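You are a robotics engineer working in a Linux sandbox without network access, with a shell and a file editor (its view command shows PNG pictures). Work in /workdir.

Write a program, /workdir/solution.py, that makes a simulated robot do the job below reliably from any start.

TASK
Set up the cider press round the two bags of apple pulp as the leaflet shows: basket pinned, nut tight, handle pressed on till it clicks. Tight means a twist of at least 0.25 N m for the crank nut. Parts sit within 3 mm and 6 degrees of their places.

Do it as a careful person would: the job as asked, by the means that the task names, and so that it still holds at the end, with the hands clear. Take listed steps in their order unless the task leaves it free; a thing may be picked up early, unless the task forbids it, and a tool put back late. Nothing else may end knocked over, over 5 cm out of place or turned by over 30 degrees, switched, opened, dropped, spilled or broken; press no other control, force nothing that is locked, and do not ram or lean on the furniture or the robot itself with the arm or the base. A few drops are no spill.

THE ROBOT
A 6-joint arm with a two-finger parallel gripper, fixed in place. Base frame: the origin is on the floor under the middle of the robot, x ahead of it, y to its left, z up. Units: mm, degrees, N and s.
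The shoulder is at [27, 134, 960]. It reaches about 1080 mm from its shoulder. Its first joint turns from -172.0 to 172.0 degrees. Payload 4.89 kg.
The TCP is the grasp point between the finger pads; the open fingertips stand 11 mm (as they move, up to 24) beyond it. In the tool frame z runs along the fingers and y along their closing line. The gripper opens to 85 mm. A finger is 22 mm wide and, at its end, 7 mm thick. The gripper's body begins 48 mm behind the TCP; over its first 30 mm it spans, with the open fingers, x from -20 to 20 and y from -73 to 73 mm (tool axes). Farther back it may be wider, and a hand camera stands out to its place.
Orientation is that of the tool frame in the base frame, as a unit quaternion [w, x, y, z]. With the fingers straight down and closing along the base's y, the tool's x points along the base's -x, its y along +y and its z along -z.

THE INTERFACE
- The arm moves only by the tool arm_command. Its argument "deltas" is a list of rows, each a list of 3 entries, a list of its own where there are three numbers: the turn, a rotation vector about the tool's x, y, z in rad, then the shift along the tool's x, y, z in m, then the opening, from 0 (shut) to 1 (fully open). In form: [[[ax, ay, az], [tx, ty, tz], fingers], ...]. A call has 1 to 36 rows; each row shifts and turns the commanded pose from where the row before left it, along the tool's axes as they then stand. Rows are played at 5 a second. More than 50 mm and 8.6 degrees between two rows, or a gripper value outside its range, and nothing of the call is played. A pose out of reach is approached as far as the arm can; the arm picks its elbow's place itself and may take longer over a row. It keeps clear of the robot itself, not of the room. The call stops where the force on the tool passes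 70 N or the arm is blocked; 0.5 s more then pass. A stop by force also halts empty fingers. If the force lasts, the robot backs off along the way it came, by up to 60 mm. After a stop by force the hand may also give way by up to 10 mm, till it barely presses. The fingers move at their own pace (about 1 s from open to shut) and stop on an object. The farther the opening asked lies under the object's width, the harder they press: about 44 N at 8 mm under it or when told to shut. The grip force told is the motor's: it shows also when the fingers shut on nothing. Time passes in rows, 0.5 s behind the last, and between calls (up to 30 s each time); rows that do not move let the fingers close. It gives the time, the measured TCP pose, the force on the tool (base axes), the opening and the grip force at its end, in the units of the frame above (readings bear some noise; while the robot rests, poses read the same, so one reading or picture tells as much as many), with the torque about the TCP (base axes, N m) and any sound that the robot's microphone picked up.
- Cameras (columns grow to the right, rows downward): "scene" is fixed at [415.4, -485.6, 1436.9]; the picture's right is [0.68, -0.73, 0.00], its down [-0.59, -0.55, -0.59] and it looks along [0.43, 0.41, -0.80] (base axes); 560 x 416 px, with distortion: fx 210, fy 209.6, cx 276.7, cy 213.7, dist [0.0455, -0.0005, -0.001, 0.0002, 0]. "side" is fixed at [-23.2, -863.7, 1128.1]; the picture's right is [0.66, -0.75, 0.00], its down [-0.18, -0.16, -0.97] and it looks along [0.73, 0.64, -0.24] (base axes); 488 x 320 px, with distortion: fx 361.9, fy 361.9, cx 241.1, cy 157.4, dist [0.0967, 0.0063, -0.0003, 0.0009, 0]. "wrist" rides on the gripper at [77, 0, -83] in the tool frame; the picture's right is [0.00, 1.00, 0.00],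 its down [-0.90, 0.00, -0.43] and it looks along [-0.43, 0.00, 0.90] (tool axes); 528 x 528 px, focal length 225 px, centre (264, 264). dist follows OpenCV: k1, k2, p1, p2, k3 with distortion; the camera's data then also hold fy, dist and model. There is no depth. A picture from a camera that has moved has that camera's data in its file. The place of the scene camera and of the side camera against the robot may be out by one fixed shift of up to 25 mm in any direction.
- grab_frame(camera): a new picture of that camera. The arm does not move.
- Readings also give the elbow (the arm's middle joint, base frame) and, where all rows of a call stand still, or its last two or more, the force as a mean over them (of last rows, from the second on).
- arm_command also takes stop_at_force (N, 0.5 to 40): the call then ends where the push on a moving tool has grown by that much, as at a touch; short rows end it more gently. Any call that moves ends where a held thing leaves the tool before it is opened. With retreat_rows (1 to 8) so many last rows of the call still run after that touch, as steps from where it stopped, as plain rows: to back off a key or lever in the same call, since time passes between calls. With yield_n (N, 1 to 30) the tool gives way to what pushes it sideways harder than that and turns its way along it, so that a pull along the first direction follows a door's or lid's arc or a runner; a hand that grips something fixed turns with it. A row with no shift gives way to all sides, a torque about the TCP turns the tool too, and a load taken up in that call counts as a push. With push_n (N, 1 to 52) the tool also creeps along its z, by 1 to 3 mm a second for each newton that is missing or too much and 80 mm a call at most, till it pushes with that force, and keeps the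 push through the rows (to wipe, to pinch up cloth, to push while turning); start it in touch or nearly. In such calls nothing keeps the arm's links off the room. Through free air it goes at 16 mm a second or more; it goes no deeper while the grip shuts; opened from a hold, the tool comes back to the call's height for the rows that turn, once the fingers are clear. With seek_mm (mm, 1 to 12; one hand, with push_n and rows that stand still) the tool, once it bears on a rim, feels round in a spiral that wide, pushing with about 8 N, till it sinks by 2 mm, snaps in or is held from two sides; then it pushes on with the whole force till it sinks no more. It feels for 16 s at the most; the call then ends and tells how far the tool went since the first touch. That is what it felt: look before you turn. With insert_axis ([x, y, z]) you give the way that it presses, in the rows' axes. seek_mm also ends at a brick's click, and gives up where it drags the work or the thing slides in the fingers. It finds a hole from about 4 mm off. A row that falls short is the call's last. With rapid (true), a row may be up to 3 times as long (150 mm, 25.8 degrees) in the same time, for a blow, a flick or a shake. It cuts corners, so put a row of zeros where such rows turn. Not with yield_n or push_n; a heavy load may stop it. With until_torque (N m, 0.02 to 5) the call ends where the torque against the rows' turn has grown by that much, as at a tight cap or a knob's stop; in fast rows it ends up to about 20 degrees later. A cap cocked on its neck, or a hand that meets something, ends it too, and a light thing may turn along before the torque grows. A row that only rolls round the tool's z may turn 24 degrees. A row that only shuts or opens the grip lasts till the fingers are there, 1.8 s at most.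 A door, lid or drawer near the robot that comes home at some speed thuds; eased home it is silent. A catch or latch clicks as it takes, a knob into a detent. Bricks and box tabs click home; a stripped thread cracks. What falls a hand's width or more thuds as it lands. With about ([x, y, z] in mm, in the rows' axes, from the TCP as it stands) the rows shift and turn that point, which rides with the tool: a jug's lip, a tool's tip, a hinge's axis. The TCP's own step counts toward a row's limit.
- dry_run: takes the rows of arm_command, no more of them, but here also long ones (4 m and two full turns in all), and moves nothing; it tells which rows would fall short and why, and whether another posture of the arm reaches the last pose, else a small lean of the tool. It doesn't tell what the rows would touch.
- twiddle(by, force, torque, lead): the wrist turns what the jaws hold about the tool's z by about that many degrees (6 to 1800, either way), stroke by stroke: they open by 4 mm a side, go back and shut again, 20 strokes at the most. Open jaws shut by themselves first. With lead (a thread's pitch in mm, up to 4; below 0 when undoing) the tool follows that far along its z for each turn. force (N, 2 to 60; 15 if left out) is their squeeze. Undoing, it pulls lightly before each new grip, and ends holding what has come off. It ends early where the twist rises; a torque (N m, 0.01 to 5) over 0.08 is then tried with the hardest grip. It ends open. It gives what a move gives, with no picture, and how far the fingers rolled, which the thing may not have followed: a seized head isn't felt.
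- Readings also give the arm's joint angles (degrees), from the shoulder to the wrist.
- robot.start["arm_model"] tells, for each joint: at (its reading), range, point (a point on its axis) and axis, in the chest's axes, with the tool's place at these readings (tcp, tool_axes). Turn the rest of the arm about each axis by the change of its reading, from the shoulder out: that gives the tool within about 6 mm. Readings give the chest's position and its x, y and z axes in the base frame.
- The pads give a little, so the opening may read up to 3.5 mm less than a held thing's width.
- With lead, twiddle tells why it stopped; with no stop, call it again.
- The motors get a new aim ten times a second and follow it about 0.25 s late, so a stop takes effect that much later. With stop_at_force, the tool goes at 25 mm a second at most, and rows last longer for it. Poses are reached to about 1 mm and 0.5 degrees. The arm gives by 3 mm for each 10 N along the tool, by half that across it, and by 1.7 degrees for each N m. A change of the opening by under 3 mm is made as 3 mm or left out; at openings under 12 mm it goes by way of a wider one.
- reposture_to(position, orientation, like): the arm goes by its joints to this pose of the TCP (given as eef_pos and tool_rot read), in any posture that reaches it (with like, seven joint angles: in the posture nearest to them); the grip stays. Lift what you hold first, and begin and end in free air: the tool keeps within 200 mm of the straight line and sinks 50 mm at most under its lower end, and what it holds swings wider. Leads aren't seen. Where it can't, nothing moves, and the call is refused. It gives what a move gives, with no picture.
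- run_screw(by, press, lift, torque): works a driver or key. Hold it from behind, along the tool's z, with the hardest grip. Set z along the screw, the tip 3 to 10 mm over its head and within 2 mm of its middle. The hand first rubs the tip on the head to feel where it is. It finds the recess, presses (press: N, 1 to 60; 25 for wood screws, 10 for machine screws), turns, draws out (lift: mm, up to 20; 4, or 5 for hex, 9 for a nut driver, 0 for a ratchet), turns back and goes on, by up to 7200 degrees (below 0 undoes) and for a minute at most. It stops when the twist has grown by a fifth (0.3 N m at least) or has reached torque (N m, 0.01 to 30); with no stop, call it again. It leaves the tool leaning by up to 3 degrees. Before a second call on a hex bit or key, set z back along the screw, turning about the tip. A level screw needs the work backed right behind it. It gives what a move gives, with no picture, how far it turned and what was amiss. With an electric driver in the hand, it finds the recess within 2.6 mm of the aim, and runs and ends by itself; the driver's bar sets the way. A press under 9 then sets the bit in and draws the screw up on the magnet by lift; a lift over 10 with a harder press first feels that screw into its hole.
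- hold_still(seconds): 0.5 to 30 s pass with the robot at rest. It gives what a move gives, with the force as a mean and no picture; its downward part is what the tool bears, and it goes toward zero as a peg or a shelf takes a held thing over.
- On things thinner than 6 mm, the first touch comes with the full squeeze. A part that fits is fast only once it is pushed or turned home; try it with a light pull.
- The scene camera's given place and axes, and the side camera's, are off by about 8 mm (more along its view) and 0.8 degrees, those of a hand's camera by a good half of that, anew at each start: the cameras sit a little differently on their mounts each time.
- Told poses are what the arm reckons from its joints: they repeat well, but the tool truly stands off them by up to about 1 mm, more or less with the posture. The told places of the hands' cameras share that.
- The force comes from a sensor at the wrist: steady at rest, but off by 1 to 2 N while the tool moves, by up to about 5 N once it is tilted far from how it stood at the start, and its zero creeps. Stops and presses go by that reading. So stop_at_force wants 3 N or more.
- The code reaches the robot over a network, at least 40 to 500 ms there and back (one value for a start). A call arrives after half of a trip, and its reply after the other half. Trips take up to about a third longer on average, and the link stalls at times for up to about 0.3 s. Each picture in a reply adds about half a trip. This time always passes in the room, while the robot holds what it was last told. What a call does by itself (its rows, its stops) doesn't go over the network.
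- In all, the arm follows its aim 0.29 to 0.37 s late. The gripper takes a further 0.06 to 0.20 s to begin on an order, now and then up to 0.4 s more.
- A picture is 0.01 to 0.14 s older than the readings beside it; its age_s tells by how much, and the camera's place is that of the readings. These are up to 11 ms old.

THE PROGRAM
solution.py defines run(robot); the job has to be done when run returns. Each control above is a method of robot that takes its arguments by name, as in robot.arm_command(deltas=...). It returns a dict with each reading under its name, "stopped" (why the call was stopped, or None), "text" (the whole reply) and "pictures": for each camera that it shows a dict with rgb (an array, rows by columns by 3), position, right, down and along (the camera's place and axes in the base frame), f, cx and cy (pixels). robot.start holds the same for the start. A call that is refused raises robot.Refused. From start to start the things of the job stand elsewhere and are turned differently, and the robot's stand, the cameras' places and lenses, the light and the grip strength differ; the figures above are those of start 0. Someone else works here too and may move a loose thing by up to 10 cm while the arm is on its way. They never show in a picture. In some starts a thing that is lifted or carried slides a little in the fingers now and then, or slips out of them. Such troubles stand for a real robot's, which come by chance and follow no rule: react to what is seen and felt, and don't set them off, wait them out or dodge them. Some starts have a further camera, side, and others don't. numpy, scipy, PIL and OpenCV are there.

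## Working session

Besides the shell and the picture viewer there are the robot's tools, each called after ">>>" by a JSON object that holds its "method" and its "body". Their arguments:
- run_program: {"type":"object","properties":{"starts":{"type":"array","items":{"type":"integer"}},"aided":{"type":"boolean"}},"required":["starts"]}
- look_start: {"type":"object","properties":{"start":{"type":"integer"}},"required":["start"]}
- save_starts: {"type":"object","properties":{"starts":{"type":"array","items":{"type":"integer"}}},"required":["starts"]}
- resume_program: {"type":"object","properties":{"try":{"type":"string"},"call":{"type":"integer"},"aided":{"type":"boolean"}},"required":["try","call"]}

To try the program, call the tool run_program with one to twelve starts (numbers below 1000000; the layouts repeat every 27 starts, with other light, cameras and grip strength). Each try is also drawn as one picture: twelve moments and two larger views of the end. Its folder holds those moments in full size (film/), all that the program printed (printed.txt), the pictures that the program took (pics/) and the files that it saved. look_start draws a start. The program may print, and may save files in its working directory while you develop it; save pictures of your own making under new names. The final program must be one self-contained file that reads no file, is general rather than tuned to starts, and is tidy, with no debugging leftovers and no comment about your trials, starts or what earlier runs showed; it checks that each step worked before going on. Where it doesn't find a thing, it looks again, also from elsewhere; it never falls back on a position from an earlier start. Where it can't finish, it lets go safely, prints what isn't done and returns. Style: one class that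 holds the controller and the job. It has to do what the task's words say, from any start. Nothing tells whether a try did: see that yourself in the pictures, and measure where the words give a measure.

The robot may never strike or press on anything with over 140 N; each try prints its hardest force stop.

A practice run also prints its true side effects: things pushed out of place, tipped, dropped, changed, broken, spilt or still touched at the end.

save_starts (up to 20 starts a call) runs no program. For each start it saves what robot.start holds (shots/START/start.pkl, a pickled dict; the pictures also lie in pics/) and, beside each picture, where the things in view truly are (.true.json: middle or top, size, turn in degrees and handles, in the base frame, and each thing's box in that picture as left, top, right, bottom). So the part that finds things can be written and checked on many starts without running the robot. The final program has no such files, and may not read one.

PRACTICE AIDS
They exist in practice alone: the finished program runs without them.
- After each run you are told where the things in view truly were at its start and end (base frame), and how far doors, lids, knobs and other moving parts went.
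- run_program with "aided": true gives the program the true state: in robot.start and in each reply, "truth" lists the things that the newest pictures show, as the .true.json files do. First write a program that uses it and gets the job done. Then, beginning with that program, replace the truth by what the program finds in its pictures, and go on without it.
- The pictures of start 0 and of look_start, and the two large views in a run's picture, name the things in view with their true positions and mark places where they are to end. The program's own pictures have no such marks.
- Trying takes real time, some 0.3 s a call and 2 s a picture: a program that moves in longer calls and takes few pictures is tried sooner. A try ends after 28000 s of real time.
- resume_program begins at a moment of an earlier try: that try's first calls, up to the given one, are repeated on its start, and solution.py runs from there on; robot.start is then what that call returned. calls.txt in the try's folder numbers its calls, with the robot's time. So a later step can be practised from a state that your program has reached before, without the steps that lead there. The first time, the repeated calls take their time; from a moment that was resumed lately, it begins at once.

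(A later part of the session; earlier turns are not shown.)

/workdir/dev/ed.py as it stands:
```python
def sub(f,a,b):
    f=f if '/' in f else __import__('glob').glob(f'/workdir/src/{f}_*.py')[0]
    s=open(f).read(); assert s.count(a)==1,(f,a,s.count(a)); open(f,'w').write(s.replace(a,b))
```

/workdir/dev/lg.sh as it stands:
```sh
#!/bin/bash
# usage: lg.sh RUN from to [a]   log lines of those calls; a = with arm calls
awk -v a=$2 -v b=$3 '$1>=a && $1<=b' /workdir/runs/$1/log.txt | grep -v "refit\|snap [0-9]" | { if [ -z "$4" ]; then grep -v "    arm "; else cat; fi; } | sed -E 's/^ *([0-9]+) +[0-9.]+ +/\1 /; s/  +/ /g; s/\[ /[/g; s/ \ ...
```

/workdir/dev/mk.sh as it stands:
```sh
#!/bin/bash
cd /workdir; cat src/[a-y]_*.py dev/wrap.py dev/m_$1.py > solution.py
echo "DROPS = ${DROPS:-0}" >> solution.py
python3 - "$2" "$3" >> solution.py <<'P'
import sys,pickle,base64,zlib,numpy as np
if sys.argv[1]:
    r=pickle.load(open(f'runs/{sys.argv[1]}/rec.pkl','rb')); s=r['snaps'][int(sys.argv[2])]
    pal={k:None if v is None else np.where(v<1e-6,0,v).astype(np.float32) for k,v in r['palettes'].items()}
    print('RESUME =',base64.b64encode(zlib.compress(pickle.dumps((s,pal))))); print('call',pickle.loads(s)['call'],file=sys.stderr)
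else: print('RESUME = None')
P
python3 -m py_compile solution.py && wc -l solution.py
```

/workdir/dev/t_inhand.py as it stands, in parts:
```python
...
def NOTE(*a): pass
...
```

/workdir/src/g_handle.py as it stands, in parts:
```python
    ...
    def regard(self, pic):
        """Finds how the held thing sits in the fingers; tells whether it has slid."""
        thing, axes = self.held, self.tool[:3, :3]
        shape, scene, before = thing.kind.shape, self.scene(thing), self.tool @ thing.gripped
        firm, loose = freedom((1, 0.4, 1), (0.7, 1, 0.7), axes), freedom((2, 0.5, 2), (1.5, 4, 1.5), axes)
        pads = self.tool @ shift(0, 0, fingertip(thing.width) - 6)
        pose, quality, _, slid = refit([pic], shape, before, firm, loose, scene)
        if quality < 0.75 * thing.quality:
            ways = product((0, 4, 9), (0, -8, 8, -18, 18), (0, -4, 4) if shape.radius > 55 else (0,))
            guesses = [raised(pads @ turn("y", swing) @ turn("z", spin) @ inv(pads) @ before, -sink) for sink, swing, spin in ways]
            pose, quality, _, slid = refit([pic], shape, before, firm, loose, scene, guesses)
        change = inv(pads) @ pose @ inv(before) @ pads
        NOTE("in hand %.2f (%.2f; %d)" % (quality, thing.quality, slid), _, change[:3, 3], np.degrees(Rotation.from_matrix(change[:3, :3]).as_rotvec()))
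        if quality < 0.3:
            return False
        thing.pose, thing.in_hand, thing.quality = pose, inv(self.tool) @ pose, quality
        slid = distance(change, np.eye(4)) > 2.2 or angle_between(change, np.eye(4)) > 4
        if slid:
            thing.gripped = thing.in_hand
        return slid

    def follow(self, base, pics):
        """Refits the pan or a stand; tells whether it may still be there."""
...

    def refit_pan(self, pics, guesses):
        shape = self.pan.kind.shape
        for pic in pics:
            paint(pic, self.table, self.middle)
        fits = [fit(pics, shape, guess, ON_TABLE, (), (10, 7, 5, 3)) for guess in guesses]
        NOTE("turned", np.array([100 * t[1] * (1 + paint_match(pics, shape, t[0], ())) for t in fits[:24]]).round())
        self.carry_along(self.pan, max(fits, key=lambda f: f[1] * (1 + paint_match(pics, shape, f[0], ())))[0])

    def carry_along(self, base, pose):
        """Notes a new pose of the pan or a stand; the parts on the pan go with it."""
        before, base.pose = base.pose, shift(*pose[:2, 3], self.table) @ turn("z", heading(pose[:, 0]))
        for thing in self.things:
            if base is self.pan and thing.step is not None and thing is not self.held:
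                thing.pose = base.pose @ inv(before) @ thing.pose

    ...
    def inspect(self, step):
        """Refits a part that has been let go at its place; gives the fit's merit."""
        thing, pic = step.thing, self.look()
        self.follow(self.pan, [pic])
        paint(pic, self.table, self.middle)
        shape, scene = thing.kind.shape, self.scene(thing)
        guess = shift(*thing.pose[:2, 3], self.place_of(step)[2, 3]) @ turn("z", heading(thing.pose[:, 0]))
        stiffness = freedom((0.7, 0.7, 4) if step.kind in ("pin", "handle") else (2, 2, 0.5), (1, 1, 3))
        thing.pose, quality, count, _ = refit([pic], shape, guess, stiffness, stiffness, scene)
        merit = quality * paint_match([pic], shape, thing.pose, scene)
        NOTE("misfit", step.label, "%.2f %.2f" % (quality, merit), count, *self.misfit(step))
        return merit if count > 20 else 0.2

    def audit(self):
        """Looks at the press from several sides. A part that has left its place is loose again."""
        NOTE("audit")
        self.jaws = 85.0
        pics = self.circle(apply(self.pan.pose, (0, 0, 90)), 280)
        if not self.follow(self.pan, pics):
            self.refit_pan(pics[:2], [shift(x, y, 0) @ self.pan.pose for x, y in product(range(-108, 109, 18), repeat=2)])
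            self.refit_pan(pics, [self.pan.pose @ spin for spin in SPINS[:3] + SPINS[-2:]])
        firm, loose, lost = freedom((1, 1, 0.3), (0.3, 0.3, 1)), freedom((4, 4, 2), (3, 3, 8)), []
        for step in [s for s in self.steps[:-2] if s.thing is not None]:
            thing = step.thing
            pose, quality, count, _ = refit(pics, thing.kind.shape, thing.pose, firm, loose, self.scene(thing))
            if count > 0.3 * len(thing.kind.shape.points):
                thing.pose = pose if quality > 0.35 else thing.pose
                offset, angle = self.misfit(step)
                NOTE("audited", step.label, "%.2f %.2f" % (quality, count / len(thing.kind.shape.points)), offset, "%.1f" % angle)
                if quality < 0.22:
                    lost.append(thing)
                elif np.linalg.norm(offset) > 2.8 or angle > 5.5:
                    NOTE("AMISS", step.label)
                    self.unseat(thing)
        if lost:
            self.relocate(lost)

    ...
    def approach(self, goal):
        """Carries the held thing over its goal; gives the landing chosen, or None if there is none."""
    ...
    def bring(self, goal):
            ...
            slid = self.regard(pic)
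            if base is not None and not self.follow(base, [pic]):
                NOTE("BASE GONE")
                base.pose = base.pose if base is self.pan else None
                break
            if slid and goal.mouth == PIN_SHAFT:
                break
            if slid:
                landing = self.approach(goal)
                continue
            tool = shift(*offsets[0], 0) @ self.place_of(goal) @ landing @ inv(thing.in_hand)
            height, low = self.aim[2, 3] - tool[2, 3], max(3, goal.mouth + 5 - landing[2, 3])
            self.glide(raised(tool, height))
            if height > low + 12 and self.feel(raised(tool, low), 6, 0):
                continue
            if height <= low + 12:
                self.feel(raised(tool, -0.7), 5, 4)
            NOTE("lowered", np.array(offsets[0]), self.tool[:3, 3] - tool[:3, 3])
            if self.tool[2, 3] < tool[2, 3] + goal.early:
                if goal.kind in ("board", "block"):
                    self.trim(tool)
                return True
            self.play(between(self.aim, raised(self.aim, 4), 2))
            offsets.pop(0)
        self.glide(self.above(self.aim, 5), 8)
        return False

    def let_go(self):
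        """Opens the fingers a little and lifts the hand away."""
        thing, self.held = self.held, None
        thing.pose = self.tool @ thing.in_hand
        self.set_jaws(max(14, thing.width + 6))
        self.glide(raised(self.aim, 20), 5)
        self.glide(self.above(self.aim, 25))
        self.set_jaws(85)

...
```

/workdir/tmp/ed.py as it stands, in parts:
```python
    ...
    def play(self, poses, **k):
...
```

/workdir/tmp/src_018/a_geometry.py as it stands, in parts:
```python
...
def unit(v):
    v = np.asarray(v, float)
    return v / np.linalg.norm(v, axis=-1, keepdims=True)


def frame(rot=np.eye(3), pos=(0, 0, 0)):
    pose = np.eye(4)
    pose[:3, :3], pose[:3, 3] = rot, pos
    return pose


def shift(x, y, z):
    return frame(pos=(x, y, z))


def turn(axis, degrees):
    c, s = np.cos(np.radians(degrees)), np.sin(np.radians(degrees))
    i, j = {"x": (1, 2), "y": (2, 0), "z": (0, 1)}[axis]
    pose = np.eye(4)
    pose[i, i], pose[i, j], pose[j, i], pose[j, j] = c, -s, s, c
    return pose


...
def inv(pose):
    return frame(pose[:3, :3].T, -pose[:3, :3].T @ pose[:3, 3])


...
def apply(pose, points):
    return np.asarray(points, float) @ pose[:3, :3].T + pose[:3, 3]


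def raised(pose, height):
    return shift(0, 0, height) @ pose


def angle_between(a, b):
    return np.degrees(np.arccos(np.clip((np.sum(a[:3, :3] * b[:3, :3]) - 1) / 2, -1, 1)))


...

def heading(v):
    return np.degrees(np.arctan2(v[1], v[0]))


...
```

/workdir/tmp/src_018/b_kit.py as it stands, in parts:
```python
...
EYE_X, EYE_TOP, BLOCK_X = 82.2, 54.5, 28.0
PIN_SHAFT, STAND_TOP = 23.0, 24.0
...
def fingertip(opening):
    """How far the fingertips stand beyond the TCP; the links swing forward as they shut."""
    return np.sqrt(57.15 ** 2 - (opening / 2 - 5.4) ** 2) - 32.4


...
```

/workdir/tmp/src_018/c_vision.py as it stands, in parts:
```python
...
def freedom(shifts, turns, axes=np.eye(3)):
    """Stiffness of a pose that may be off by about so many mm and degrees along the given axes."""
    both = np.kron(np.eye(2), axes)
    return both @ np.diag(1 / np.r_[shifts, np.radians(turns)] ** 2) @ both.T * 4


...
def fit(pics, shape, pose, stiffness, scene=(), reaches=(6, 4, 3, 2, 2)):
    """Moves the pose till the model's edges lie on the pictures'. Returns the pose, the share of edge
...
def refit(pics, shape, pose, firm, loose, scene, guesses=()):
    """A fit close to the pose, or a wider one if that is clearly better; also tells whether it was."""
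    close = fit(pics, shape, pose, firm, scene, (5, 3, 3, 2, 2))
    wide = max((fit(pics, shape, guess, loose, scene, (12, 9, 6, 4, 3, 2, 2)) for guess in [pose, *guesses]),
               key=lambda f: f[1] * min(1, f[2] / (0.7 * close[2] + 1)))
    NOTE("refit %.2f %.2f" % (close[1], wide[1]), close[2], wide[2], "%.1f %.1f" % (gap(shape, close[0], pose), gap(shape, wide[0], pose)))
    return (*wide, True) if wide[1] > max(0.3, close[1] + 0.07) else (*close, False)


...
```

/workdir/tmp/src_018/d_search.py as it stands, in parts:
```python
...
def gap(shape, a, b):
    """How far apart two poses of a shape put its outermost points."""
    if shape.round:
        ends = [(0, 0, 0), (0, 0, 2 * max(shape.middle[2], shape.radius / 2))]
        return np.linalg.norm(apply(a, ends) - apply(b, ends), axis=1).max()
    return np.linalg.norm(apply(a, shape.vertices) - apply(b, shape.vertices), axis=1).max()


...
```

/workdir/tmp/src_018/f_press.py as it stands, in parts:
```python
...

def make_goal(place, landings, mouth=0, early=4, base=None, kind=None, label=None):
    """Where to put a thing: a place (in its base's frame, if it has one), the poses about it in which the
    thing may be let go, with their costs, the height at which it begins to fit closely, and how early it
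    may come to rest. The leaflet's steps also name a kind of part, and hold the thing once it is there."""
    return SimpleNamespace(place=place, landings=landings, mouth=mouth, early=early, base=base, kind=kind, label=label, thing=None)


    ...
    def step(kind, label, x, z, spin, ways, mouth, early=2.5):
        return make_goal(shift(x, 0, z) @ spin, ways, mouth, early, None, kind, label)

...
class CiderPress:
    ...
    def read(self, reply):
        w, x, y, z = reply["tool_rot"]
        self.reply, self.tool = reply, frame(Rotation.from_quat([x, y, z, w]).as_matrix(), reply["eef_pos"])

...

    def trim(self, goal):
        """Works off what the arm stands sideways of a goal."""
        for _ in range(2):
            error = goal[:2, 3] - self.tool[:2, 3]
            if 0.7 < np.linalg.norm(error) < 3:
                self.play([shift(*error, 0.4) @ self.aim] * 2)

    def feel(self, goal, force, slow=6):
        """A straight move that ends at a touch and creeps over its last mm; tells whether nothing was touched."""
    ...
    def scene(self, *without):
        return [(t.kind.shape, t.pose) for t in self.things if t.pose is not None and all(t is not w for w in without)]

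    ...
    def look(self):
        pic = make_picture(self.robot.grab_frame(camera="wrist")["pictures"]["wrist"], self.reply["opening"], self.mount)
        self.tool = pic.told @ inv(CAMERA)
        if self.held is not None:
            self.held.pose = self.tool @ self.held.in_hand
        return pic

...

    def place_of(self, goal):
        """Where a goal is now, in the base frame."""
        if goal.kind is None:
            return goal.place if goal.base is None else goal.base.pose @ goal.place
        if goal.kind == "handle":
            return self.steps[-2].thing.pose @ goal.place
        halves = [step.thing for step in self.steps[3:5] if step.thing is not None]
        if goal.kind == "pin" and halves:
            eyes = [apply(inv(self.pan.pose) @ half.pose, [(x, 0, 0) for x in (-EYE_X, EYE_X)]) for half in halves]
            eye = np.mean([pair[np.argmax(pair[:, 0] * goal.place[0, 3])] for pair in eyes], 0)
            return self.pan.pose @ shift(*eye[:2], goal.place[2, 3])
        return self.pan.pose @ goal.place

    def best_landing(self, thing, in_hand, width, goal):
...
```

```bash
cd /workdir; python3 - <<'P'
exec(open('dev/ed.py').read())
# refit: no reward for hiding edges
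sub('c','''    wide = max((fit(pics, shape, guess, loose, scene, (12, 9, 6, 4, 3, 2, 2)) for guess in [pose, *guesses]),
               key=lambda f: f[1] * min(1, f[2] / (0.7 * close[2] + 1)))
    NOTE("refit %.2f %.2f" % (close[1], wide[1]), close[2], wide[2], "%.1f %.1f" % (gap(shape, close[0], pose), gap(shape, wide[0], pose)))
    return (*wide, True) if wide[1] > max(0.3, close[1] + 0.07) else (*close, False)
''','''    fits = [fit(pics, shape, guess, loose, scene, (12, 9, 6, 4, 3, 2, 2)) for guess in [pose, *guesses]]
    wide = max(((found, quality * min(1, count / (close[2] + 1)), count) for found, quality, count in fits), key=lambda f: f[1])
    NOTE("refit %.2f %.2f" % (close[1], wide[1]), close[2], wide[2], "%.1f %.1f" % (gap(shape, close[0], pose), gap(shape, wide[0], pose)))
    return wide if wide[1] > max(0.3, close[1] + 0.07) else close
''')
sub('c','''"""A fit close to the pose, or a wider one if that is clearly better; also tells whether it was."""''','''"""A fit close to the pose, or a wider one if that is clearly better."""''')
sub('g','thing.pose, quality, count, _ = refit([pic]','thing.pose, quality, count = refit([pic]')
sub('g','pose, quality, count, _ = refit(pics, thing','pose, quality, count = refit(pics, thing')
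sub('g','''        firm, loose = freedom((1, 0.4, 1), (0.7, 1, 0.7), axes), freedom((2, 0.5, 2), (1.5, 4, 1.5), axes)
        pads = self.tool @ shift(0, 0, fingertip(thing.width) - 6)
        pose, quality, _, slid = refit([pic], shape, before, firm, loose, scene)
        if quality < 0.75 * thing.quality:
            ways = product((0, 4, 9), (0, -8, 8, -18, 18), (0, -4, 4) if shape.radius > 55 else (0,))
            guesses = [raised(pads @ turn("y", swing) @ turn("z", spin) @ inv(pads) @ before, -sink) for sink, swing, spin in ways]
            pose, quality, _, slid = refit([pic], shape, before, firm, loose, scene, guesses)
        change = inv(pads) @ pose @ inv(before) @ pads
        NOTE("in hand %.2f (%.2f; %d)" % (quality, thing.quality, slid), _, change''','''        sight = np.r_[unit(apply(before, shape.middle) - pic.pose[:3, 3]), 0, 0, 0]
        depth, pads = 180 * np.outer(sight, sight), self.tool @ shift(0, 0, fingertip(thing.width) - 6)
        firm, loose = freedom((1, 0.4, 1), (0.7, 1, 0.7), axes) + depth, freedom((2, 0.5, 2), (1.5, 4, 1.5), axes)
        slim = thing.kind.name in ("pin", "handle", "block")
        if slim:  # one picture tells little of a slim thing's distance and swing
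            firm = loose = freedom((1.5, 0.4, 1.5), (0.3, 0.3, 0.3), axes) + depth
        pose, quality, _ = refit([pic], shape, before, firm, loose, scene)
        if quality < 0.75 * thing.quality and not slim:
            ways = product((0, 4, 9), (0, -8, 8, -18, 18), (0, -4, 4) if shape.radius > 55 else (0,))
            guesses = [raised(pads @ turn("y", swing) @ turn("z", spin) @ inv(pads) @ before, -sink) for sink, swing, spin in ways]
            pose, quality, _ = refit([pic], shape, before, firm, loose, scene, guesses)
        change = inv(pads) @ pose @ inv(before) @ pads
        NOTE("in hand %.2f (%.2f; %d)" % (quality, thing.quality, 0), _, change''')
# mates
sub('f','''    def place_of(self, goal):
        """Where a goal is now, in the base frame."""
        if goal.kind is None:
            return goal.place if goal.base is None else goal.base.pose @ goal.place
        if goal.kind == "handle":
            return self.steps[-2].thing.pose @ goal.place
        halves = [step.thing for step in self.steps[3:5] if step.thing is not None]
        if goal.kind == "pin" and halves:
            eyes = [apply(inv(self.pan.pose) @ half.pose, [(x, 0, 0) for x in (-EYE_X, EYE_X)]) for half in halves]
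            eye = np.mean([pair[np.argmax(pair[:, 0] * goal.place[0, 3])] for pair in eyes], 0)
            return self.pan.pose @ shift(*eye[:2], goal.place[2, 3])
        return self.pan.pose @ goal.place
''','''    def mates(self, goal):
        """The parts in place that a goal's part fits into or onto."""
        steps = {"pin": self.steps[3:5], "handle": self.steps[-2:-1]}.get(goal.kind, [])
        return [step.thing for step in steps if step.thing is not None]

    def place_of(self, goal):
        """Where a goal is now, in the base frame. A pin's is between its two eyes, nearer the upper one."""
        if goal.kind is None:
            return goal.place if goal.base is None else goal.base.pose @ goal.place
        mates = self.mates(goal)
        if goal.kind == "handle":
            return mates[0].pose @ goal.place
        if len(mates) == 2:
            eyes = [apply(inv(self.pan.pose) @ half.pose, [(x, 0, 0) for x in (-EYE_X, EYE_X)]) for half in mates]
            eye = np.average([pair[np.argmax(pair[:, 0] * goal.place[0, 3])] for pair in eyes], 0, (1, 2))
            return self.pan.pose @ shift(*eye[:2], goal.place[2, 3])
        return self.pan.pose @ goal.place
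''')
sub('g','''    def refit_pan(self, pics, guesses):''','''    def follow_mates(self, goal, pic):
        for mate in self.mates(goal):
            stiffness = freedom((0.7, 0.7, 0.1), (0.05, 0.05, 1))
            pose, quality, count = fit([pic], mate.kind.shape, mate.pose, stiffness, self.scene(mate), (4, 3, 2, 2))
            NOTE("mate %.2f" % quality, count, pose[:2, 3] - mate.pose[:2, 3], "%.1f" % angle_between(pose, mate.pose))
            if quality > 0.28 and count > 80:
                mate.pose = levelled(pose, mate.pose[2, 3])

    def refit_pan(self, pics, guesses):''')
sub('a','''def heading(v):''','''def levelled(pose, height):
    """The upright pose at this height, with the same place and heading."""
    return shift(*pose[:2, 3], height) @ turn("z", heading(pose[:, 0]))


def heading(v):''')
sub('g','before, base.pose = base.pose, shift(*pose[:2, 3], self.table) @ turn("z", heading(pose[:, 0]))','before, base.pose = base.pose, levelled(pose, self.table)')
sub('g','''        guess = shift(*thing.pose[:2, 3], self.place_of(step)[2, 3]) @ turn("z", heading(thing.pose[:, 0]))
''','''        guess = levelled(thing.pose, self.place_of(step)[2, 3])
''')
sub('g','''                landing = self.approach(goal)
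                continue
            tool = shift''','''                landing = self.approach(goal)
                continue
            self.follow_mates(goal, pic)
            tool = shift''')
sub('g','''            if self.tool[2, 3] < tool[2, 3] + goal.early:
                if goal.kind in ("board", "block"):
                    self.trim(tool)
                return True
''','''            early = max(goal.early, 11 - landing[2, 3]) if goal.mouth == PIN_SHAFT else goal.early
            if self.tool[2, 3] < tool[2, 3] + early:
                if goal.kind in ("bag", "black half", "red half", "board", "block") and landing[2, 2] > 0.999:
                    self.centre(goal, landing)
                return True
''')
sub('g','''    def let_go(self):''','''    def centre(self, step, landing):
        """Looks at the held thing where it has come down, and slides it onto its landing."""
        thing, pic = self.held, self.look()
        self.follow(self.pan, [pic])
        target, stiffness = self.place_of(step) @ landing, freedom((1.5, 1.5, 0.3), (0.5, 0.5, 2))
        guess = levelled(thing.pose, target[2, 3])
        pose, quality, count = fit([pic], thing.kind.shape, guess, stiffness, self.scene(thing), (5, 3, 3, 2, 2))
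        pose = levelled(pose, target[2, 3]) if quality > 0.3 and count > 50 else guess
        thing.in_hand = inv(self.tool) @ pose
        NOTE("centre %.2f" % quality, count, (inv(target) @ guess)[:2, 3], (inv(target) @ pose)[:2, 3], "%.1f %.1f" % (heading((inv(target) @ guess)[:, 0]), heading((inv(target) @ pose)[:, 0])))
        for _ in range(3):
            now = levelled(self.tool @ thing.in_hand, target[2, 3])
            if not 0.9 < gap(thing.kind.shape, now, target) < 8:
                break
            if not self.play([raised(target @ inv(now) @ self.aim, 0.4)] * 2, stop_at_force=5):
                break
        NOTE("centred", _, (inv(target) @ self.tool @ thing.in_hand)[:3, 3], "%.1f" % heading((inv(target) @ self.tool @ thing.in_hand)[:, 0]))

    def let_go(self):''')
sub('f','''    def trim(self, goal):
        """Works off what the arm stands sideways of a goal."""
        for _ in range(2):
            error = goal[:2, 3] - self.tool[:2, 3]
            if 0.7 < np.linalg.norm(error) < 3:
                self.play([shift(*error, 0.4) @ self.aim] * 2)

''','')
sub('f','def make_goal(place, landings, mouth=0, early=4,','def make_goal(place, landings, mouth=0, early=8,')
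P
sed -i 's/12\.85/13.1/' dev/rep.py dev/t_bias.py; grep -n "trim" src/*.py; dev/mk.sh job
```

```text
1987 solution.py
```

>>> {"method": "run_program", "body": {"starts": [60,62,63,64,65,66,67,51,52,53,71,72], "aided": true}}

```text
start 60: the simulator could not run this start; take another

start 62: the program ran to its end; ended at 520 s after 269 calls; force stops 0; side effects: none; picture: runs/019_start62/film.png
truly, at the start (base frame, mm): press pan middle [784.0, -202.0, 820.0], turned -90.0 degrees; drain grid middle [783.0, -397.0, 746.0], turned -111.0 degrees; apple pulp bag middle [775.0, 23.0, 761.0], turned -87.0 degrees; apple pulp bag middle [627.0, -561.0, 761.0], turned 60.0 degrees; black basket half middle [893.0, 7.0, 770.0], turned -88.0 degrees; red basket half middle [622.0, 30.0, 770.0], turned 134.0 degrees; basket pin middle [606.0, 240.0, 743.0], turned 79.0 degrees; basket pin middle [815.0, 131.0, 743.0], turned -175.0 degrees; pressing board middle [579.0, -152.0, 750.0], turned 51.0 degrees; pressing board middle [896.0, -545.0, 750.0], turned 26.0 degrees; press block middle [970.0, -265.0, 747.0], turned -28.0 degrees; press block middle [768.0, -573.0, 747.0], turned -76.0 degrees; thrust plate middle [890.0, 163.0, 745.0], turned -176.0 degrees; crank nut middle [613.0, -310.0, 750.0], turned 77.0 degrees; crank handle middle [655.0, -429.0, 746.0], turned -101.0 degrees
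truly, at the end (base frame, mm): press pan middle [784.0, -202.0, 820.0], turned -90.0 degrees; drain grid middle [798.0, -202.0, 782.0], turned -140.0 degrees; apple pulp bag middle [828.0, -202.0, 805.0], turned -88.0 degrees; apple pulp bag middle [768.0, -202.0, 805.0], turned 91.0 degrees; black basket half middle [828.0, -201.0, 806.0], turned -90.0 degrees; red basket half middle [766.0, -201.0, 806.0], turned 90.0 degrees; basket pin middle [796.0, -119.0, 823.0], turned 8.0 degrees; basket pin middle [797.0, -283.0, 823.0], turned 166.0 degrees; pressing board middle [827.0, -202.0, 846.0], turned -90.0 degrees; pressing board middle [765.0, -202.0, 846.0], turned 90.0 degrees; press block middle [970.0, -265.0, 747.0], turned -28.0 degrees; press block middle [796.0, -174.0, 857.0], turned -90.0 degrees; thrust plate middle [890.0, 163.0, 745.0], turned -176.0 degrees; crank nut middle [613.0, -310.0, 750.0], turned 77.0 degrees; crank handle middle [655.0, -429.0, 746.0], turned -101.0 degrees
table 734.8 []
Stopped: the block can't be taken where it lies.
Not in place: right block, thrust plate, crank nut, crank handle.
real 1474 cpu 117 calls 270 pics 84

start 63: the program ran to its end; ended at 1213 s after 562 calls; force stops 0; side effects: none; picture: runs/019_start63/film.png
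truly, at the start (base frame, mm): press pan middle [687.0, -50.0, 820.0], turned -90.0 degrees; drain grid middle [763.0, -276.0, 746.0], turned 103.0 degrees; apple pulp bag middle [624.0, 417.0, 761.0], turned 17.0 degrees; apple pulp bag middle [525.0, -433.0, 761.0], turned 68.0 degrees; black basket half middle [790.0, 200.0, 770.0], turned -180.0 degrees; red basket half middle [519.0, 191.0, 770.0], turned 150.0 degrees; basket pin middle [852.0, -18.0, 743.0], turned -64.0 degrees; basket pin middle [510.0, 353.0, 743.0], turned 46.0 degrees; pressing board middle [478.0, -221.0, 750.0], turned 103.0 degrees; pressing board middle [641.0, -221.0, 750.0], turned 86.0 degrees; press block middle [528.0, -46.0, 747.0], turned -178.0 degrees; press block middle [606.0, -328.0, 747.0], turned 104.0 degrees; thrust plate middle [680.0, 295.0, 745.0], turned -90.0 degrees; crank nut middle [716.0, -476.0, 750.0], turned -45.0 degrees; crank handle middle [544.0, 69.0, 746.0], turned -63.0 degrees
truly, at the end (base frame, mm): press pan middle [687.0, -50.0, 820.0], turned -90.0 degrees; drain grid middle [700.0, -51.0, 782.0], turned 156.0 degrees; apple pulp bag middle [730.0, -50.0, 805.0], turned -89.0 degrees; apple pulp bag middle [670.0, -50.0, 805.0], turned 91.0 degrees; black basket half middle [730.0, -51.0, 806.0], turned -90.0 degrees; red basket half middle [669.0, -50.0, 806.0], turned 90.0 degrees; basket pin middle [699.0, -133.0, 823.0], turned -141.0 degrees; basket pin middle [699.0, 31.0, 823.0], turned 15.0 degrees; pressing board middle [729.0, -50.0, 846.0], turned -90.0 degrees; pressing board middle [669.0, -50.0, 846.0], turned 90.0 degrees; press block middle [700.0, -78.0, 857.0], turned -90.0 degrees; press block middle [699.0, -22.0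, 857.0], turned 90.0 degrees; thrust plate middle [700.0, -50.0, 879.0], turned -119.0 degrees; crank nut middle [703.0, -44.0, 904.0], turned 59.0 degrees; crank handle middle [724.0, -10.0, 927.0], turned -62.0 degrees
table 734.5 []
The press is set up: basket pinned, nut tight, handle clicked on.
real 2468 cpu 150 calls 563 pics 147

start 64: the simulator could not run this start; take another

start 65: the program ran to its end; ended at 1000 s after 461 calls; force stops 0; side effects: none; picture: runs/019_start65/film.png
truly, at the start (base frame, mm): press pan middle [446.0, -562.0, 820.0], turned -138.0 degrees; drain grid middle [347.0, -754.0, 746.0], turned 144.0 degrees; apple pulp bag middle [617.0, -330.0, 761.0], turned -137.0 degrees; apple pulp bag middle [182.0, -717.0, 761.0], turned 135.0 degrees; black basket half middle [666.0, -444.0, 770.0], turned -119.0 degrees; red basket half middle [493.0, -277.0, 770.0], turned 27.0 degrees; basket pin middle [349.0, -395.0, 743.0], turned -154.0 degrees; basket pin middle [638.0, -126.0, 743.0], turned -32.0 degrees; pressing board middle [291.0, -474.0, 750.0], turned -133.0 degrees; pressing board middle [99.0, -596.0, 750.0], turned -26.0 degrees; press block middle [108.0, -754.0, 747.0], turned 22.0 degrees; press block middle [163.0, -863.0, 747.0], turned 110.0 degrees; thrust plate middle [799.0, -308.0, 745.0], turned 24.0 degrees; crank nut middle [293.0, -945.0, 750.0], turned -89.0 degrees; crank handle middle [201.0, -565.0, 746.0], turned 145.0 degrees
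truly, at the end (base frame, mm): press pan middle [446.0, -562.0, 820.0], turned -138.0 degrees; drain grid middle [455.0, -572.0, 782.0], turned -146.0 degrees; apple pulp bag middle [474.0, -594.0, 805.0], turned -137.0 degrees; apple pulp bag middle [435.0, -550.0, 805.0], turned 41.0 degrees; black basket half middle [476.0, -594.0, 806.0], turned -138.0 degrees; red basket half middle [434.0, -549.0, 806.0], turned 42.0 degrees; basket pin middle [516.0, -516.0, 823.0], turned -57.0 degrees; basket pin middle [394.0, -627.0, 823.0], turned 141.0 degrees; pressing board middle [474.0, -594.0, 846.0], turned -138.0 degrees; pressing board middle [434.0, -549.0, 846.0], turned 41.0 degrees; press block middle [474.0, -552.0, 857.0], turned 42.0 degrees; press block middle [434.0, -590.0, 857.0], turned -138.0 degrees; thrust plate middle [454.0, -571.0, 879.0], turned -12.0 degrees; crank nut middle [461.0, -572.0, 904.0], turned -7.0 degrees; crank handle middle [501.0, -578.0, 927.0], turned 113.0 degrees
table 735.1 []
The press is set up: basket pinned, nut tight, handle clicked on.
real 2264 cpu 133 calls 462 pics 114

start 66: the simulator could not run this start; take another

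start 67: the simulator could not run this start; take another

start 51: the simulator could not run this start; take another

start 52: the program ran to its end; ended at 1122 s after 542 calls; force stops 0; side effects: none; picture: runs/019_start52/film.png
truly, at the start (base frame, mm): press pan middle [435.0, -523.0, 820.0], turned -134.0 degrees; drain grid middle [362.0, -694.0, 746.0], turned -136.0 degrees; apple pulp bag middle [639.0, -389.0, 761.0], turned -147.0 degrees; apple pulp bag middle [77.0, -747.0, 761.0], turned 109.0 degrees; black basket half middle [700.0, -472.0, 770.0], turned 41.0 degrees; red basket half middle [504.0, -297.0, 770.0], turned 34.0 degrees; basket pin middle [859.0, -367.0, 743.0], turned 64.0 degrees; basket pin middle [691.0, -291.0, 743.0], turned 24.0 degrees; pressing board middle [217.0, -474.0, 750.0], turned 100.0 degrees; pressing board middle [248.0, -602.0, 750.0], turned 47.0 degrees; press block middle [222.0, -759.0, 747.0], turned -137.0 degrees; press block middle [390.0, -901.0, 747.0], turned 81.0 degrees; thrust plate middle [746.0, -182.0, 745.0], turned -140.0 degrees; crank nut middle [276.0, -925.0, 750.0], turned -85.0 degrees; crank handle middle [346.0, -388.0, 746.0], turned -129.0 degrees
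truly, at the end (base frame, mm): press pan middle [435.0, -523.0, 820.0], turned -134.0 degrees; drain grid middle [445.0, -533.0, 782.0], turned -89.0 degrees; apple pulp bag middle [423.0, -510.0, 805.0], turned 46.0 degrees; apple pulp bag middle [466.0, -552.0, 805.0], turned -134.0 degrees; black basket half middle [468.0, -553.0, 806.0], turned -133.0 degrees; red basket half middle [422.0, -510.0, 806.0], turned 47.0 degrees; basket pin middle [389.0, -591.0, 823.0], turned 127.0 degrees; basket pin middle [501.0, -472.0, 823.0], turned -33.0 degrees; pressing board middle [466.0, -552.0, 846.0], turned -134.0 degrees; pressing board middle [422.0, -510.0, 846.0], turned 46.0 degrees; press block middle [463.0, -511.0, 857.0], turned -134.0 degrees; press block middle [424.0, -551.0, 857.0], turned 46.0 degrees; thrust plate middle [444.0, -531.0, 879.0], turned -170.0 degrees; crank nut middle [438.0, -533.0, 904.0], turned -169.0 degrees; crank handle middle [398.0, -540.0, 927.0], turned -89.0 degrees
table 734.5 []
The press is set up: basket pinned, nut tight, handle clicked on.
real 2386 cpu 155 calls 543 pics 147

start 53: the simulator could not run this start; take another

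start 71: the program ran to its end; ended at 932 s after 451 calls; force stops 0; side effects: none; picture: runs/019_start71/film.png
truly, at the start (base frame, mm): press pan middle [822.0, -45.0, 820.0], turned -90.0 degrees; drain grid middle [950.0, -254.0, 746.0], turned -81.0 degrees; apple pulp bag middle [827.0, 234.0, 761.0], turned -88.0 degrees; apple pulp bag middle [759.0, -484.0, 761.0], turned 89.0 degrees; black basket half middle [926.0, 179.0, 770.0], turned -96.0 degrees; red basket half middle [732.0, 176.0, 770.0], turned 90.0 degrees; basket pin middle [643.0, 122.0, 743.0], turned 117.0 degrees; basket pin middle [639.0, 204.0, 743.0], turned 157.0 degrees; pressing board middle [644.0, -45.0, 750.0], turned -113.0 degrees; pressing board middle [807.0, -276.0, 750.0], turned 80.0 degrees; press block middle [709.0, -229.0, 747.0], turned -131.0 degrees; press block middle [685.0, -321.0, 747.0], turned -98.0 degrees; thrust plate middle [735.0, 411.0, 745.0], turned 14.0 degrees; crank nut middle [985.0, -403.0, 750.0], turned -160.0 degrees; crank handle middle [620.0, -197.0, 746.0], turned -105.0 degrees
truly, at the end (base frame, mm): press pan middle [822.0, -45.0, 820.0], turned -90.0 degrees; drain grid middle [834.0, -44.0, 782.0], turned -66.0 degrees; apple pulp bag middle [863.0, -45.0, 805.0], turned -90.0 degrees; apple pulp bag middle [805.0, -45.0, 805.0], turned 90.0 degrees; black basket half middle [865.0, -45.0, 806.0], turned -90.0 degrees; red basket half middle [804.0, -45.0, 806.0], turned 90.0 degrees; basket pin middle [834.0, 37.0, 823.0], turned 1.0 degrees; basket pin middle [834.0, -127.0, 823.0], turned 166.0 degrees; pressing board middle [864.0, -45.0, 846.0], turned -90.0 degrees; pressing board middle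 [804.0, -45.0, 846.0], turned 90.0 degrees; press block middle [834.0, -17.0, 857.0], turned -90.0 degrees; press block middle [835.0, -73.0, 857.0], turned -90.0 degrees; thrust plate middle [834.0, -45.0, 879.0], turned -29.0 degrees; crank nut middle [829.0, -48.0, 904.0], turned -146.0 degrees; crank handle middle [796.0, -71.0, 927.0], turned 169.0 degrees
table 734.8 []
The press is set up: basket pinned, nut tight, handle clicked on.
real 2178 cpu 127 calls 452 pics 117

start 72: the program ran to its end; ended at 1076 s after 551 calls; force stops 0; side effects: none; picture: runs/019_start72/film.png
truly, at the start (base frame, mm): press pan middle [580.0, 498.0, 820.0], turned -48.0 degrees; drain grid middle [785.0, 450.0, 746.0], turned -45.0 degrees; apple pulp bag middle [463.0, 667.0, 761.0], turned -27.0 degrees; apple pulp bag middle [810.0, 303.0, 761.0], turned 67.0 degrees; black basket half middle [535.0, 790.0, 770.0], turned 150.0 degrees; red basket half middle [325.0, 572.0, 770.0], turned 52.0 degrees; basket pin middle [285.0, 645.0, 743.0], turned 158.0 degrees; basket pin middle [123.0, 723.0, 743.0], turned 17.0 degrees; pressing board middle [637.0, 278.0, 750.0], turned -36.0 degrees; pressing board middle [685.0, 357.0, 750.0], turned 135.0 degrees; press block middle [756.0, 194.0, 747.0], turned 30.0 degrees; press block middle [923.0, 187.0, 747.0], turned 45.0 degrees; thrust plate middle [377.0, 876.0, 745.0], turned 24.0 degrees; crank nut middle [928.0, 472.0, 750.0], turned 138.0 degrees; crank handle middle [397.0, 381.0, 746.0], turned -5.0 degrees
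truly, at the end (base frame, mm): press pan middle [580.0, 498.0, 820.0], turned -48.0 degrees; drain grid middle [589.0, 506.0, 782.0], turned -79.0 degrees; apple pulp bag middle [568.0, 487.0, 805.0], turned 131.0 degrees; apple pulp bag middle [612.0, 526.0, 805.0], turned -48.0 degrees; black basket half middle [613.0, 526.0, 806.0], turned -48.0 degrees; red basket half middle [567.0, 486.0, 806.0], turned 132.0 degrees; basket pin middle [644.0, 444.0, 823.0], turned -174.0 degrees; basket pin middle [536.0, 567.0, 823.0], turned 27.0 degrees; pressing board middle [612.0, 527.0, 846.0], turned -48.0 degrees; pressing board middle [566.0, 486.0, 846.0], turned 132.0 degrees; press block middle [608.0, 485.0, 857.0], turned 132.0 degrees; press block middle [570.0, 527.0, 857.0], turned 132.0 degrees; thrust plate middle [590.0, 506.0, 879.0], turned -21.0 degrees; crank nut middle [587.0, 513.0, 904.0], turned 117.0 degrees; crank handle middle [568.0, 549.0, 927.0], turned -32.0 degrees
table 734.3 []
The press is set up: basket pinned, nut tight, handle clicked on.
real 2351 cpu 159 calls 552 pics 145
```

```bash
cd /workdir; ls runs | grep 019; python3 dev/rep.py 019 1.8 | cut -c1-300; OMP_NUM_THREADS=1 python3 dev/t_bias.py 019; dev/lg.sh 019_start62 255 275
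```

```text
019_start51
019_start52
019_start53
019_start60
019_start62
019_start63
019_start64
019_start65
019_start66
019_start67
019_start71
019_start72
/workdir/runs/019_start51 [Errno 2] No such file or directory: '/workdir/runs/019_start51/rec.pkl'
019_start52 n=12 nut 169.0 hdl 192.0 snap=1 takes=19 retry=-4 |  | 115:SLIPPED black 117:relocate ['black half'] 263:SLIPPED board 265:relocate ['board'] 396:SLIPPED nut 398:relocate ['nut'] | slides 423 | The press is set up: basket pinned, nut tight, handle clicked on.
/workdir/runs/019_start53 [Errno 2] No such file or directory: '/workdir/runs/019_start53/rec.pkl'
/workdir/runs/019_start60 [Errno 2] No such file or directory: '/workdir/runs/019_start60/rec.pkl'
019_start62 n=10 nut 15.0 hdl 11.0 snap=0 takes=11 retry=0 | board1[-0.  -2.1  0. ]0/0 | 34:relocate ['grid'] 266:draw in block | slides  | Not in place: right block, thrust plate, crank nut, crank handle.
019_start63 n=12 nut 169.0 hdl 192.0 snap=1 takes=17 retry=9 |  | 178:relocate ['bag'] | slides  | The press is set up: basket pinned, nut tight, handle clicked on.
/workdir/runs/019_start64 [Errno 2] No such file or directory: '/workdir/runs/019_start64/rec.pkl'
019_start65 n=12 nut 169.0 hdl 192.0 snap=1 takes=15 retry=2 | block1[ 0.5 -1.8  0. ]0/0 |  | slides  | The press is set up: basket pinned, nut tight, handle clicked on.
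/workdir/runs/019_start66 [Errno 2] No such file or directory: '/workdir/runs/019_start66/rec.pkl'
/workdir/runs/019_start67 [Errno 2] No such file or directory: '/workdir/runs/019_start67/rec.pkl'
019_start71 n=12 nut 169.0 hdl 192.0 snap=1 takes=16 retry=1 | bag0[ 0.  -1.8  0.3]0/0 | 78:relocate ['bag'] | slides  | The press is set up: basket pinned, nut tight, handle clicked on.
019_start72 n=12 nut 169.0 hdl 192.0 snap=1 takes=22 retry=2 | pin0[ 0.8 -1.7  0.5]0/0 | 38:MISSED 41:relocate ['grid'] 107:SLIPPED bag 109:relocate ['bag'] 128:MISSED 137:MISSED 146:MISSED 298:SLIPPED board 300:relocate ['board'] | slides 415 417 | The press is set up: basket pinned, nut tight, han
255 in hand 0.72 (0.89; 0) 60 [-0.1 -0.3 -0.] [-0. 0. 0.] #79
255 landing [0. 0. 0.] 0
257 in hand 0.68 (0.72; 0) 61 [-0.1 -0.2 -0.] [-0. 0.1 0.] #80
257 pan 0.56 405 [-0.2 0.1 0.] 0.10
259 lowered [0 0] [0.7 0.9 0.3]
260 pan 0.54 397 [0.1 0.2 -0.] 0.01 #81
260 centre 0.76 59 [0.9 -0.5] [0.9 -0.8] 0.1 0.1
261 centred 1 [-0.2 0.1 -0.1] 0.1
266 pan 0.54 473 [-0. -0.2 0.] 0.07 #82
266 misfit left block 0.61 0.58 111 [-0. -0.3 -0.1] 0.10163917440826253
266 draw in block inf NoneTraceback (most recent call last):
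  File "/workdir/dev/t_bias.py", line 6, in <module>
    r=pickle.load(open(d+'/rec.pkl','rb')); last={}
                  ~~~~^^^^^^^^^^^^^^^^^^^
FileNotFoundError: [Errno 2] No such file or directory: 'runs/019_start51/rec.pkl'
```

View /workdir/runs/019_start62/film.png

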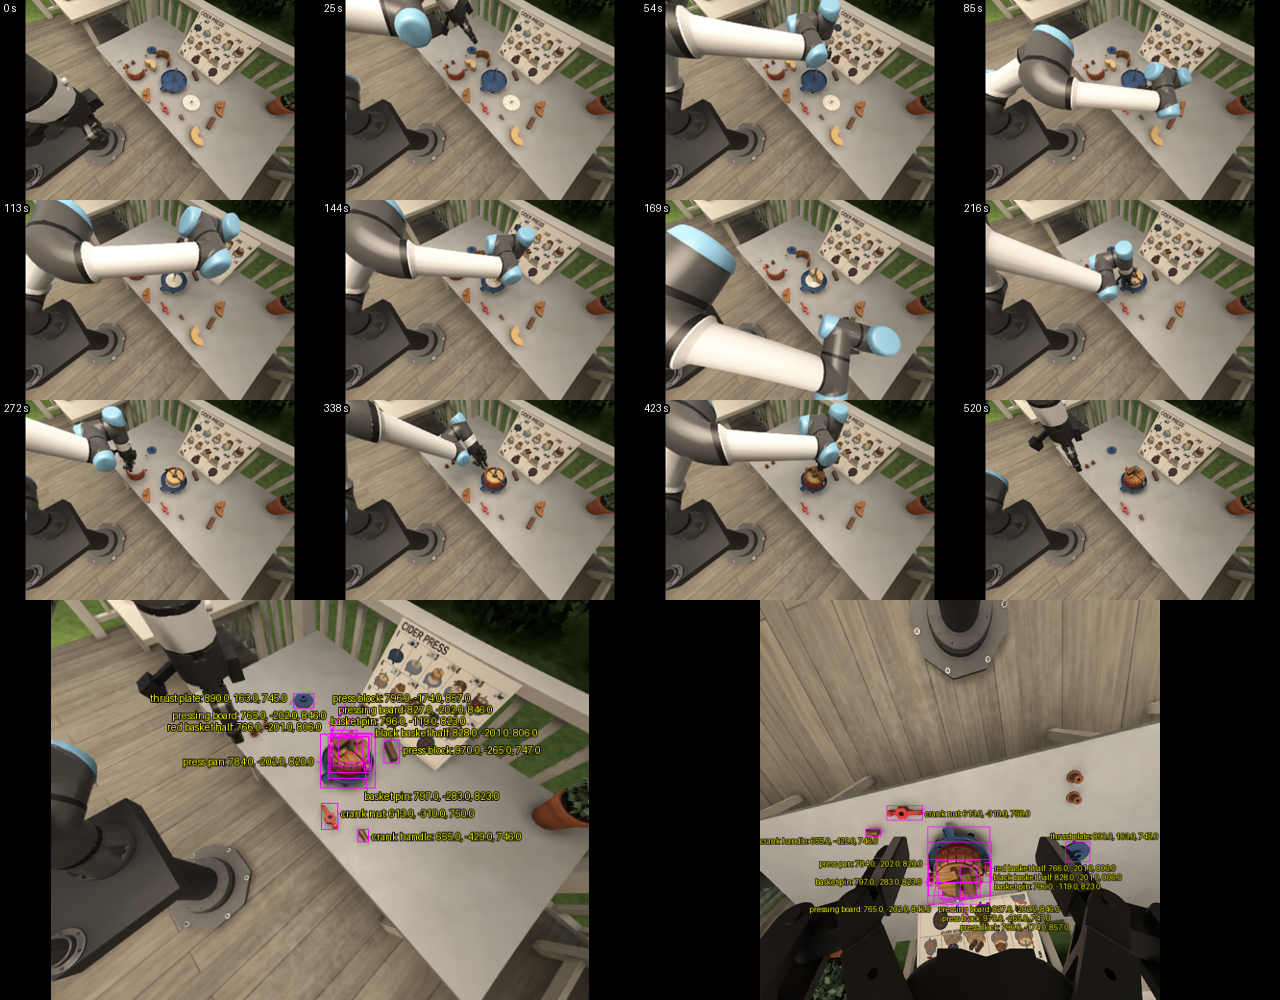

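```bash
cd /workdir; ls -la runs/019_start51 runs/019_start60 runs/019_start64 | head -30; tail -3 runs/019_start64/log.txt 2>/dev/null; cat dev/t_why.py; cat dev/t_plan.py
```

```text
runs/019_start51:
total 124
drwxr-xr-x  4 agent agent   4096 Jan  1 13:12 .
drwxr-xr-x 65 agent agent   4096 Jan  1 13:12 ..
drwxr-xr-x  2 agent agent   4096 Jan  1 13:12 .link
-rw-r--r--  1 agent agent   1280 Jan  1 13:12 log.txt
drwxr-xr-x  2 agent agent   4096 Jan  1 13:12 pics
-rw-r--r--  1 agent agent      0 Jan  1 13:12 printed.txt
-rw-r--r--  1 agent agent 106170 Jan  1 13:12 solution.py

runs/019_start60:
total 124
drwxr-xr-x  4 agent agent   4096 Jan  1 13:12 .
drwxr-xr-x 65 agent agent   4096 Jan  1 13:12 ..
drwxr-xr-x  2 agent agent   4096 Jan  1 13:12 .link
-rw-r--r--  1 agent agent   1288 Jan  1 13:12 log.txt
drwxr-xr-x  2 agent agent   4096 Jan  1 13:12 pics
-rw-r--r--  1 agent agent      0 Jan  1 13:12 printed.txt
-rw-r--r--  1 agent agent 106170 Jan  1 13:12 solution.py

runs/019_start64:
total 124
drwxr-xr-x  4 agent agent   4096 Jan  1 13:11 .
drwxr-xr-x 65 agent agent   4096 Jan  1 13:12 ..
drwxr-xr-x  2 agent agent   4096 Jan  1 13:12 .link
-rw-r--r--  1 agent agent   1284 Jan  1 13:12 log.txt
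drwxr-xr-x  2 agent agent   4096 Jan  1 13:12 pics
-rw-r--r--  1 agent agent      0 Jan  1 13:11 printed.txt
-rw-r--r--  1 agent agent 106170 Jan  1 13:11 solution.py
 21  29.8     arm 10  741.1 -121.6 1074.5 F -0.2 0.4 0.4 T -0.02 o 85.3 0.0 q7 -10.9 
 22  29.8     pic 10
 22  29.8 turned [112.  71.  61.  64.  65.  65.  64.  67.  69.  70.  69.  71.  85.  73.  70.  68.  69.  67.  62.  64.  63.  63.  61.  72.]
__name__='x'; exec(open('/workdir/dev/t_plan.py').read())
def why(c,tool,opening,heights,load=None):
    if not np.isfinite(strain(tool)):
        return 'lean' if tool[2,2]>-.4 else 'roll' if abs(roll_of(tool))>ROLL else 'stretch'
    fingers, housing = (apply(tool, points) for points in hand_points(round(opening)))
    if intrusion(heights, TIGHT, fingers) > -0.3: return 'fingers'
    if intrusion(heights, NEAR, housing) > -4: return 'housing'
    if intrusion(heights, WIDE, arm_points(tool))>-3: return 'arm'
    if not np.isfinite(effort(tool,opening,heights,load)): return 'hover'
    return 'ok'
from collections import Counter
def explain(c,step,t):
    H=c.heights(t); opts=grasps(t.kind,t.pose,c.table,True)
    print(step.label,'at',t.pose[:3,3],'rel pan',(inv(c.pan.pose)@t.pose)[:3,3],'r %.0f'%np.linalg.norm(t.pose[:2,3]-SHOULDER[:2]),len(opts))
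    by={}
    for g in opts:
        a=why(c,t.pose@g.tool,g.opening,H); b=c.best_landing(t,inv(g.tool),g.width,step)[0]
        by.setdefault(lean(t.pose@g.tool),Counter())[a+('+' if np.isfinite(b) else '-')]+=1
    for k in sorted(by): print('  ',k,dict(by[k]))
    print('spots',np.array(c.free_spots(t)).round())
if len(sys.argv)>1:
  for a in sys.argv[1:]:
    s,k=a.split(':'); c=world(s); k=int(k)
    for step in c.steps[:k]:
        ts=[t for t in c.things if t.kind.name==step.kind and t.step is None]
        advance(c,step,min(ts,key=lambda t:np.linalg.norm(t.pose[:2,3]-SHOULDER[:2])))
    step=c.steps[k]; explain(c,step,[t for t in c.things if t.kind.name==step.kind and t.step is None][0])
exec(open('/workdir/dev/lib.py').read())
import json
def world(s):
    if not s.isdigit():
        r=pickle.load(open(f'/workdir/runs/{s}/rec.pkl','rb')); c=CiderPress(SimpleNamespace(start=r['log'][0][2])); c.table=r['table']; c.area=r['area']
        st=r.get('survey') or next((x['things'] for x in r['shots'][16:] if x['things'] and all(p is not None for _,p in x['things'])),r['things'])
        if os.path.exists(f'/workdir/tmp/world_{s}.pkl'):
            w=pickle.load(open(f'/workdir/tmp/world_{s}.pkl','rb')); st=w['things']; c.table,c.area,c.mount,c.middle,c.background=w['table'],w['area'],w['mount'],w['middle'],w['pal']['background']
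            for n,k in c.kit.items(): k.shape.palette=w['pal'][n]
        for k,P in st:
            x=c.add(k,P)
            if k=='pan': c.pan=x
        return c
    st=pickle.load(open(f'shots/{s}/start.pkl','rb')); th={}
    for f in glob.glob(f'shots/{s}/pics/*.true.json'):
        j=json.load(open(f)); j=j if isinstance(j,list) else j.get('things',j)
        for t in j: th[(t['name'],tuple(t['centre']))]=t
    c=CiderPress(SimpleNamespace(start=st)); c.table=735.
    for t in th.values():
        k=NAMES[t['name']]; P=truth_pose(t)
        if k in('pin','handle'): P=shift(*t['centre'][:2],735)@turn('z',t['yaw'])@KIT[k].rests[0]
        else: P[2,3]=735
        x=c.add(k,P)
        if k=='pan': c.pan=x
    b=45*round(heading(c.pan.pose[:2,3])/45)
    c.add('leaflet',shift(*c.pan.pose[:3,3])@turn('z',b)@shift(200,0,0))
    c.area=cv2.convexHull(np.vstack([apply(p,S.vertices)[:,:2] for S,p in c.scene()]).astype(np.float32))
    return c
def lean(T): return round(np.degrees(np.arccos(min(1,-T[2,2])))*(1 if T[2,0]<0 else -1))
def advance(c,step,t):
    t.step=step; step.thing=t; t.pose=c.place_of(step)
    if step.kind=='nut': t.pose=c.pan.pose@shift(0,0,154)
def NOTE(*a): pass
def trace(c,step,things):
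    line=''
    for k in range(3):
        pl=[(c.plan(t,step),t) for t in things]
        (cost,g,goal),t=min(pl,key=lambda p:p[0][0])
        if g is None: line+=f' {step.kind}:FAIL'; break
        cc,L=c.best_landing(t,inv(g.tool),g.width,goal)
        if goal is step:
            line+=f' {step.kind[:5]}:{cost:.1f}({lean(t.pose@g.tool)},{lean(c.place_of(step)@L@g.tool)}'+(f',+{np.linalg.norm(L[:3,3]):.0f}' if L[:3,3].any() else '')+(',t%.0f'%np.degrees(np.arccos(L[2,2])) if L[2,2]<.999 else '')+')'; break
        line+=f" {'St' if goal.base else 'Tip' if goal.label else 'S'}({lean(t.pose@g.tool)}{' w%.0f'%g.width if g.cost>=1 else ''})"
        P=c.place_of(goal)@L
        t.pose=shift(*goal.base.pose[:2,3],c.place_of(goal)[2,3]) if goal.base else resting(t.kind,P,c.table)
    return line,t
if __name__=='__main__':
  for s in sys.argv[1:]:
    c=world(s); line=f'{s}:'; t0=time.time()
    for step in c.steps:
        things=[t for t in c.things if t.kind.name==step.kind and t.step is None and t.pose is not None]
        if not things: line+=' missing '+step.kind; break
        l,t=trace(c,step,things); line+=l
        advance(c,step,t)
    print(line,'%.0fs'%(time.time()-t0),flush=True)
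```

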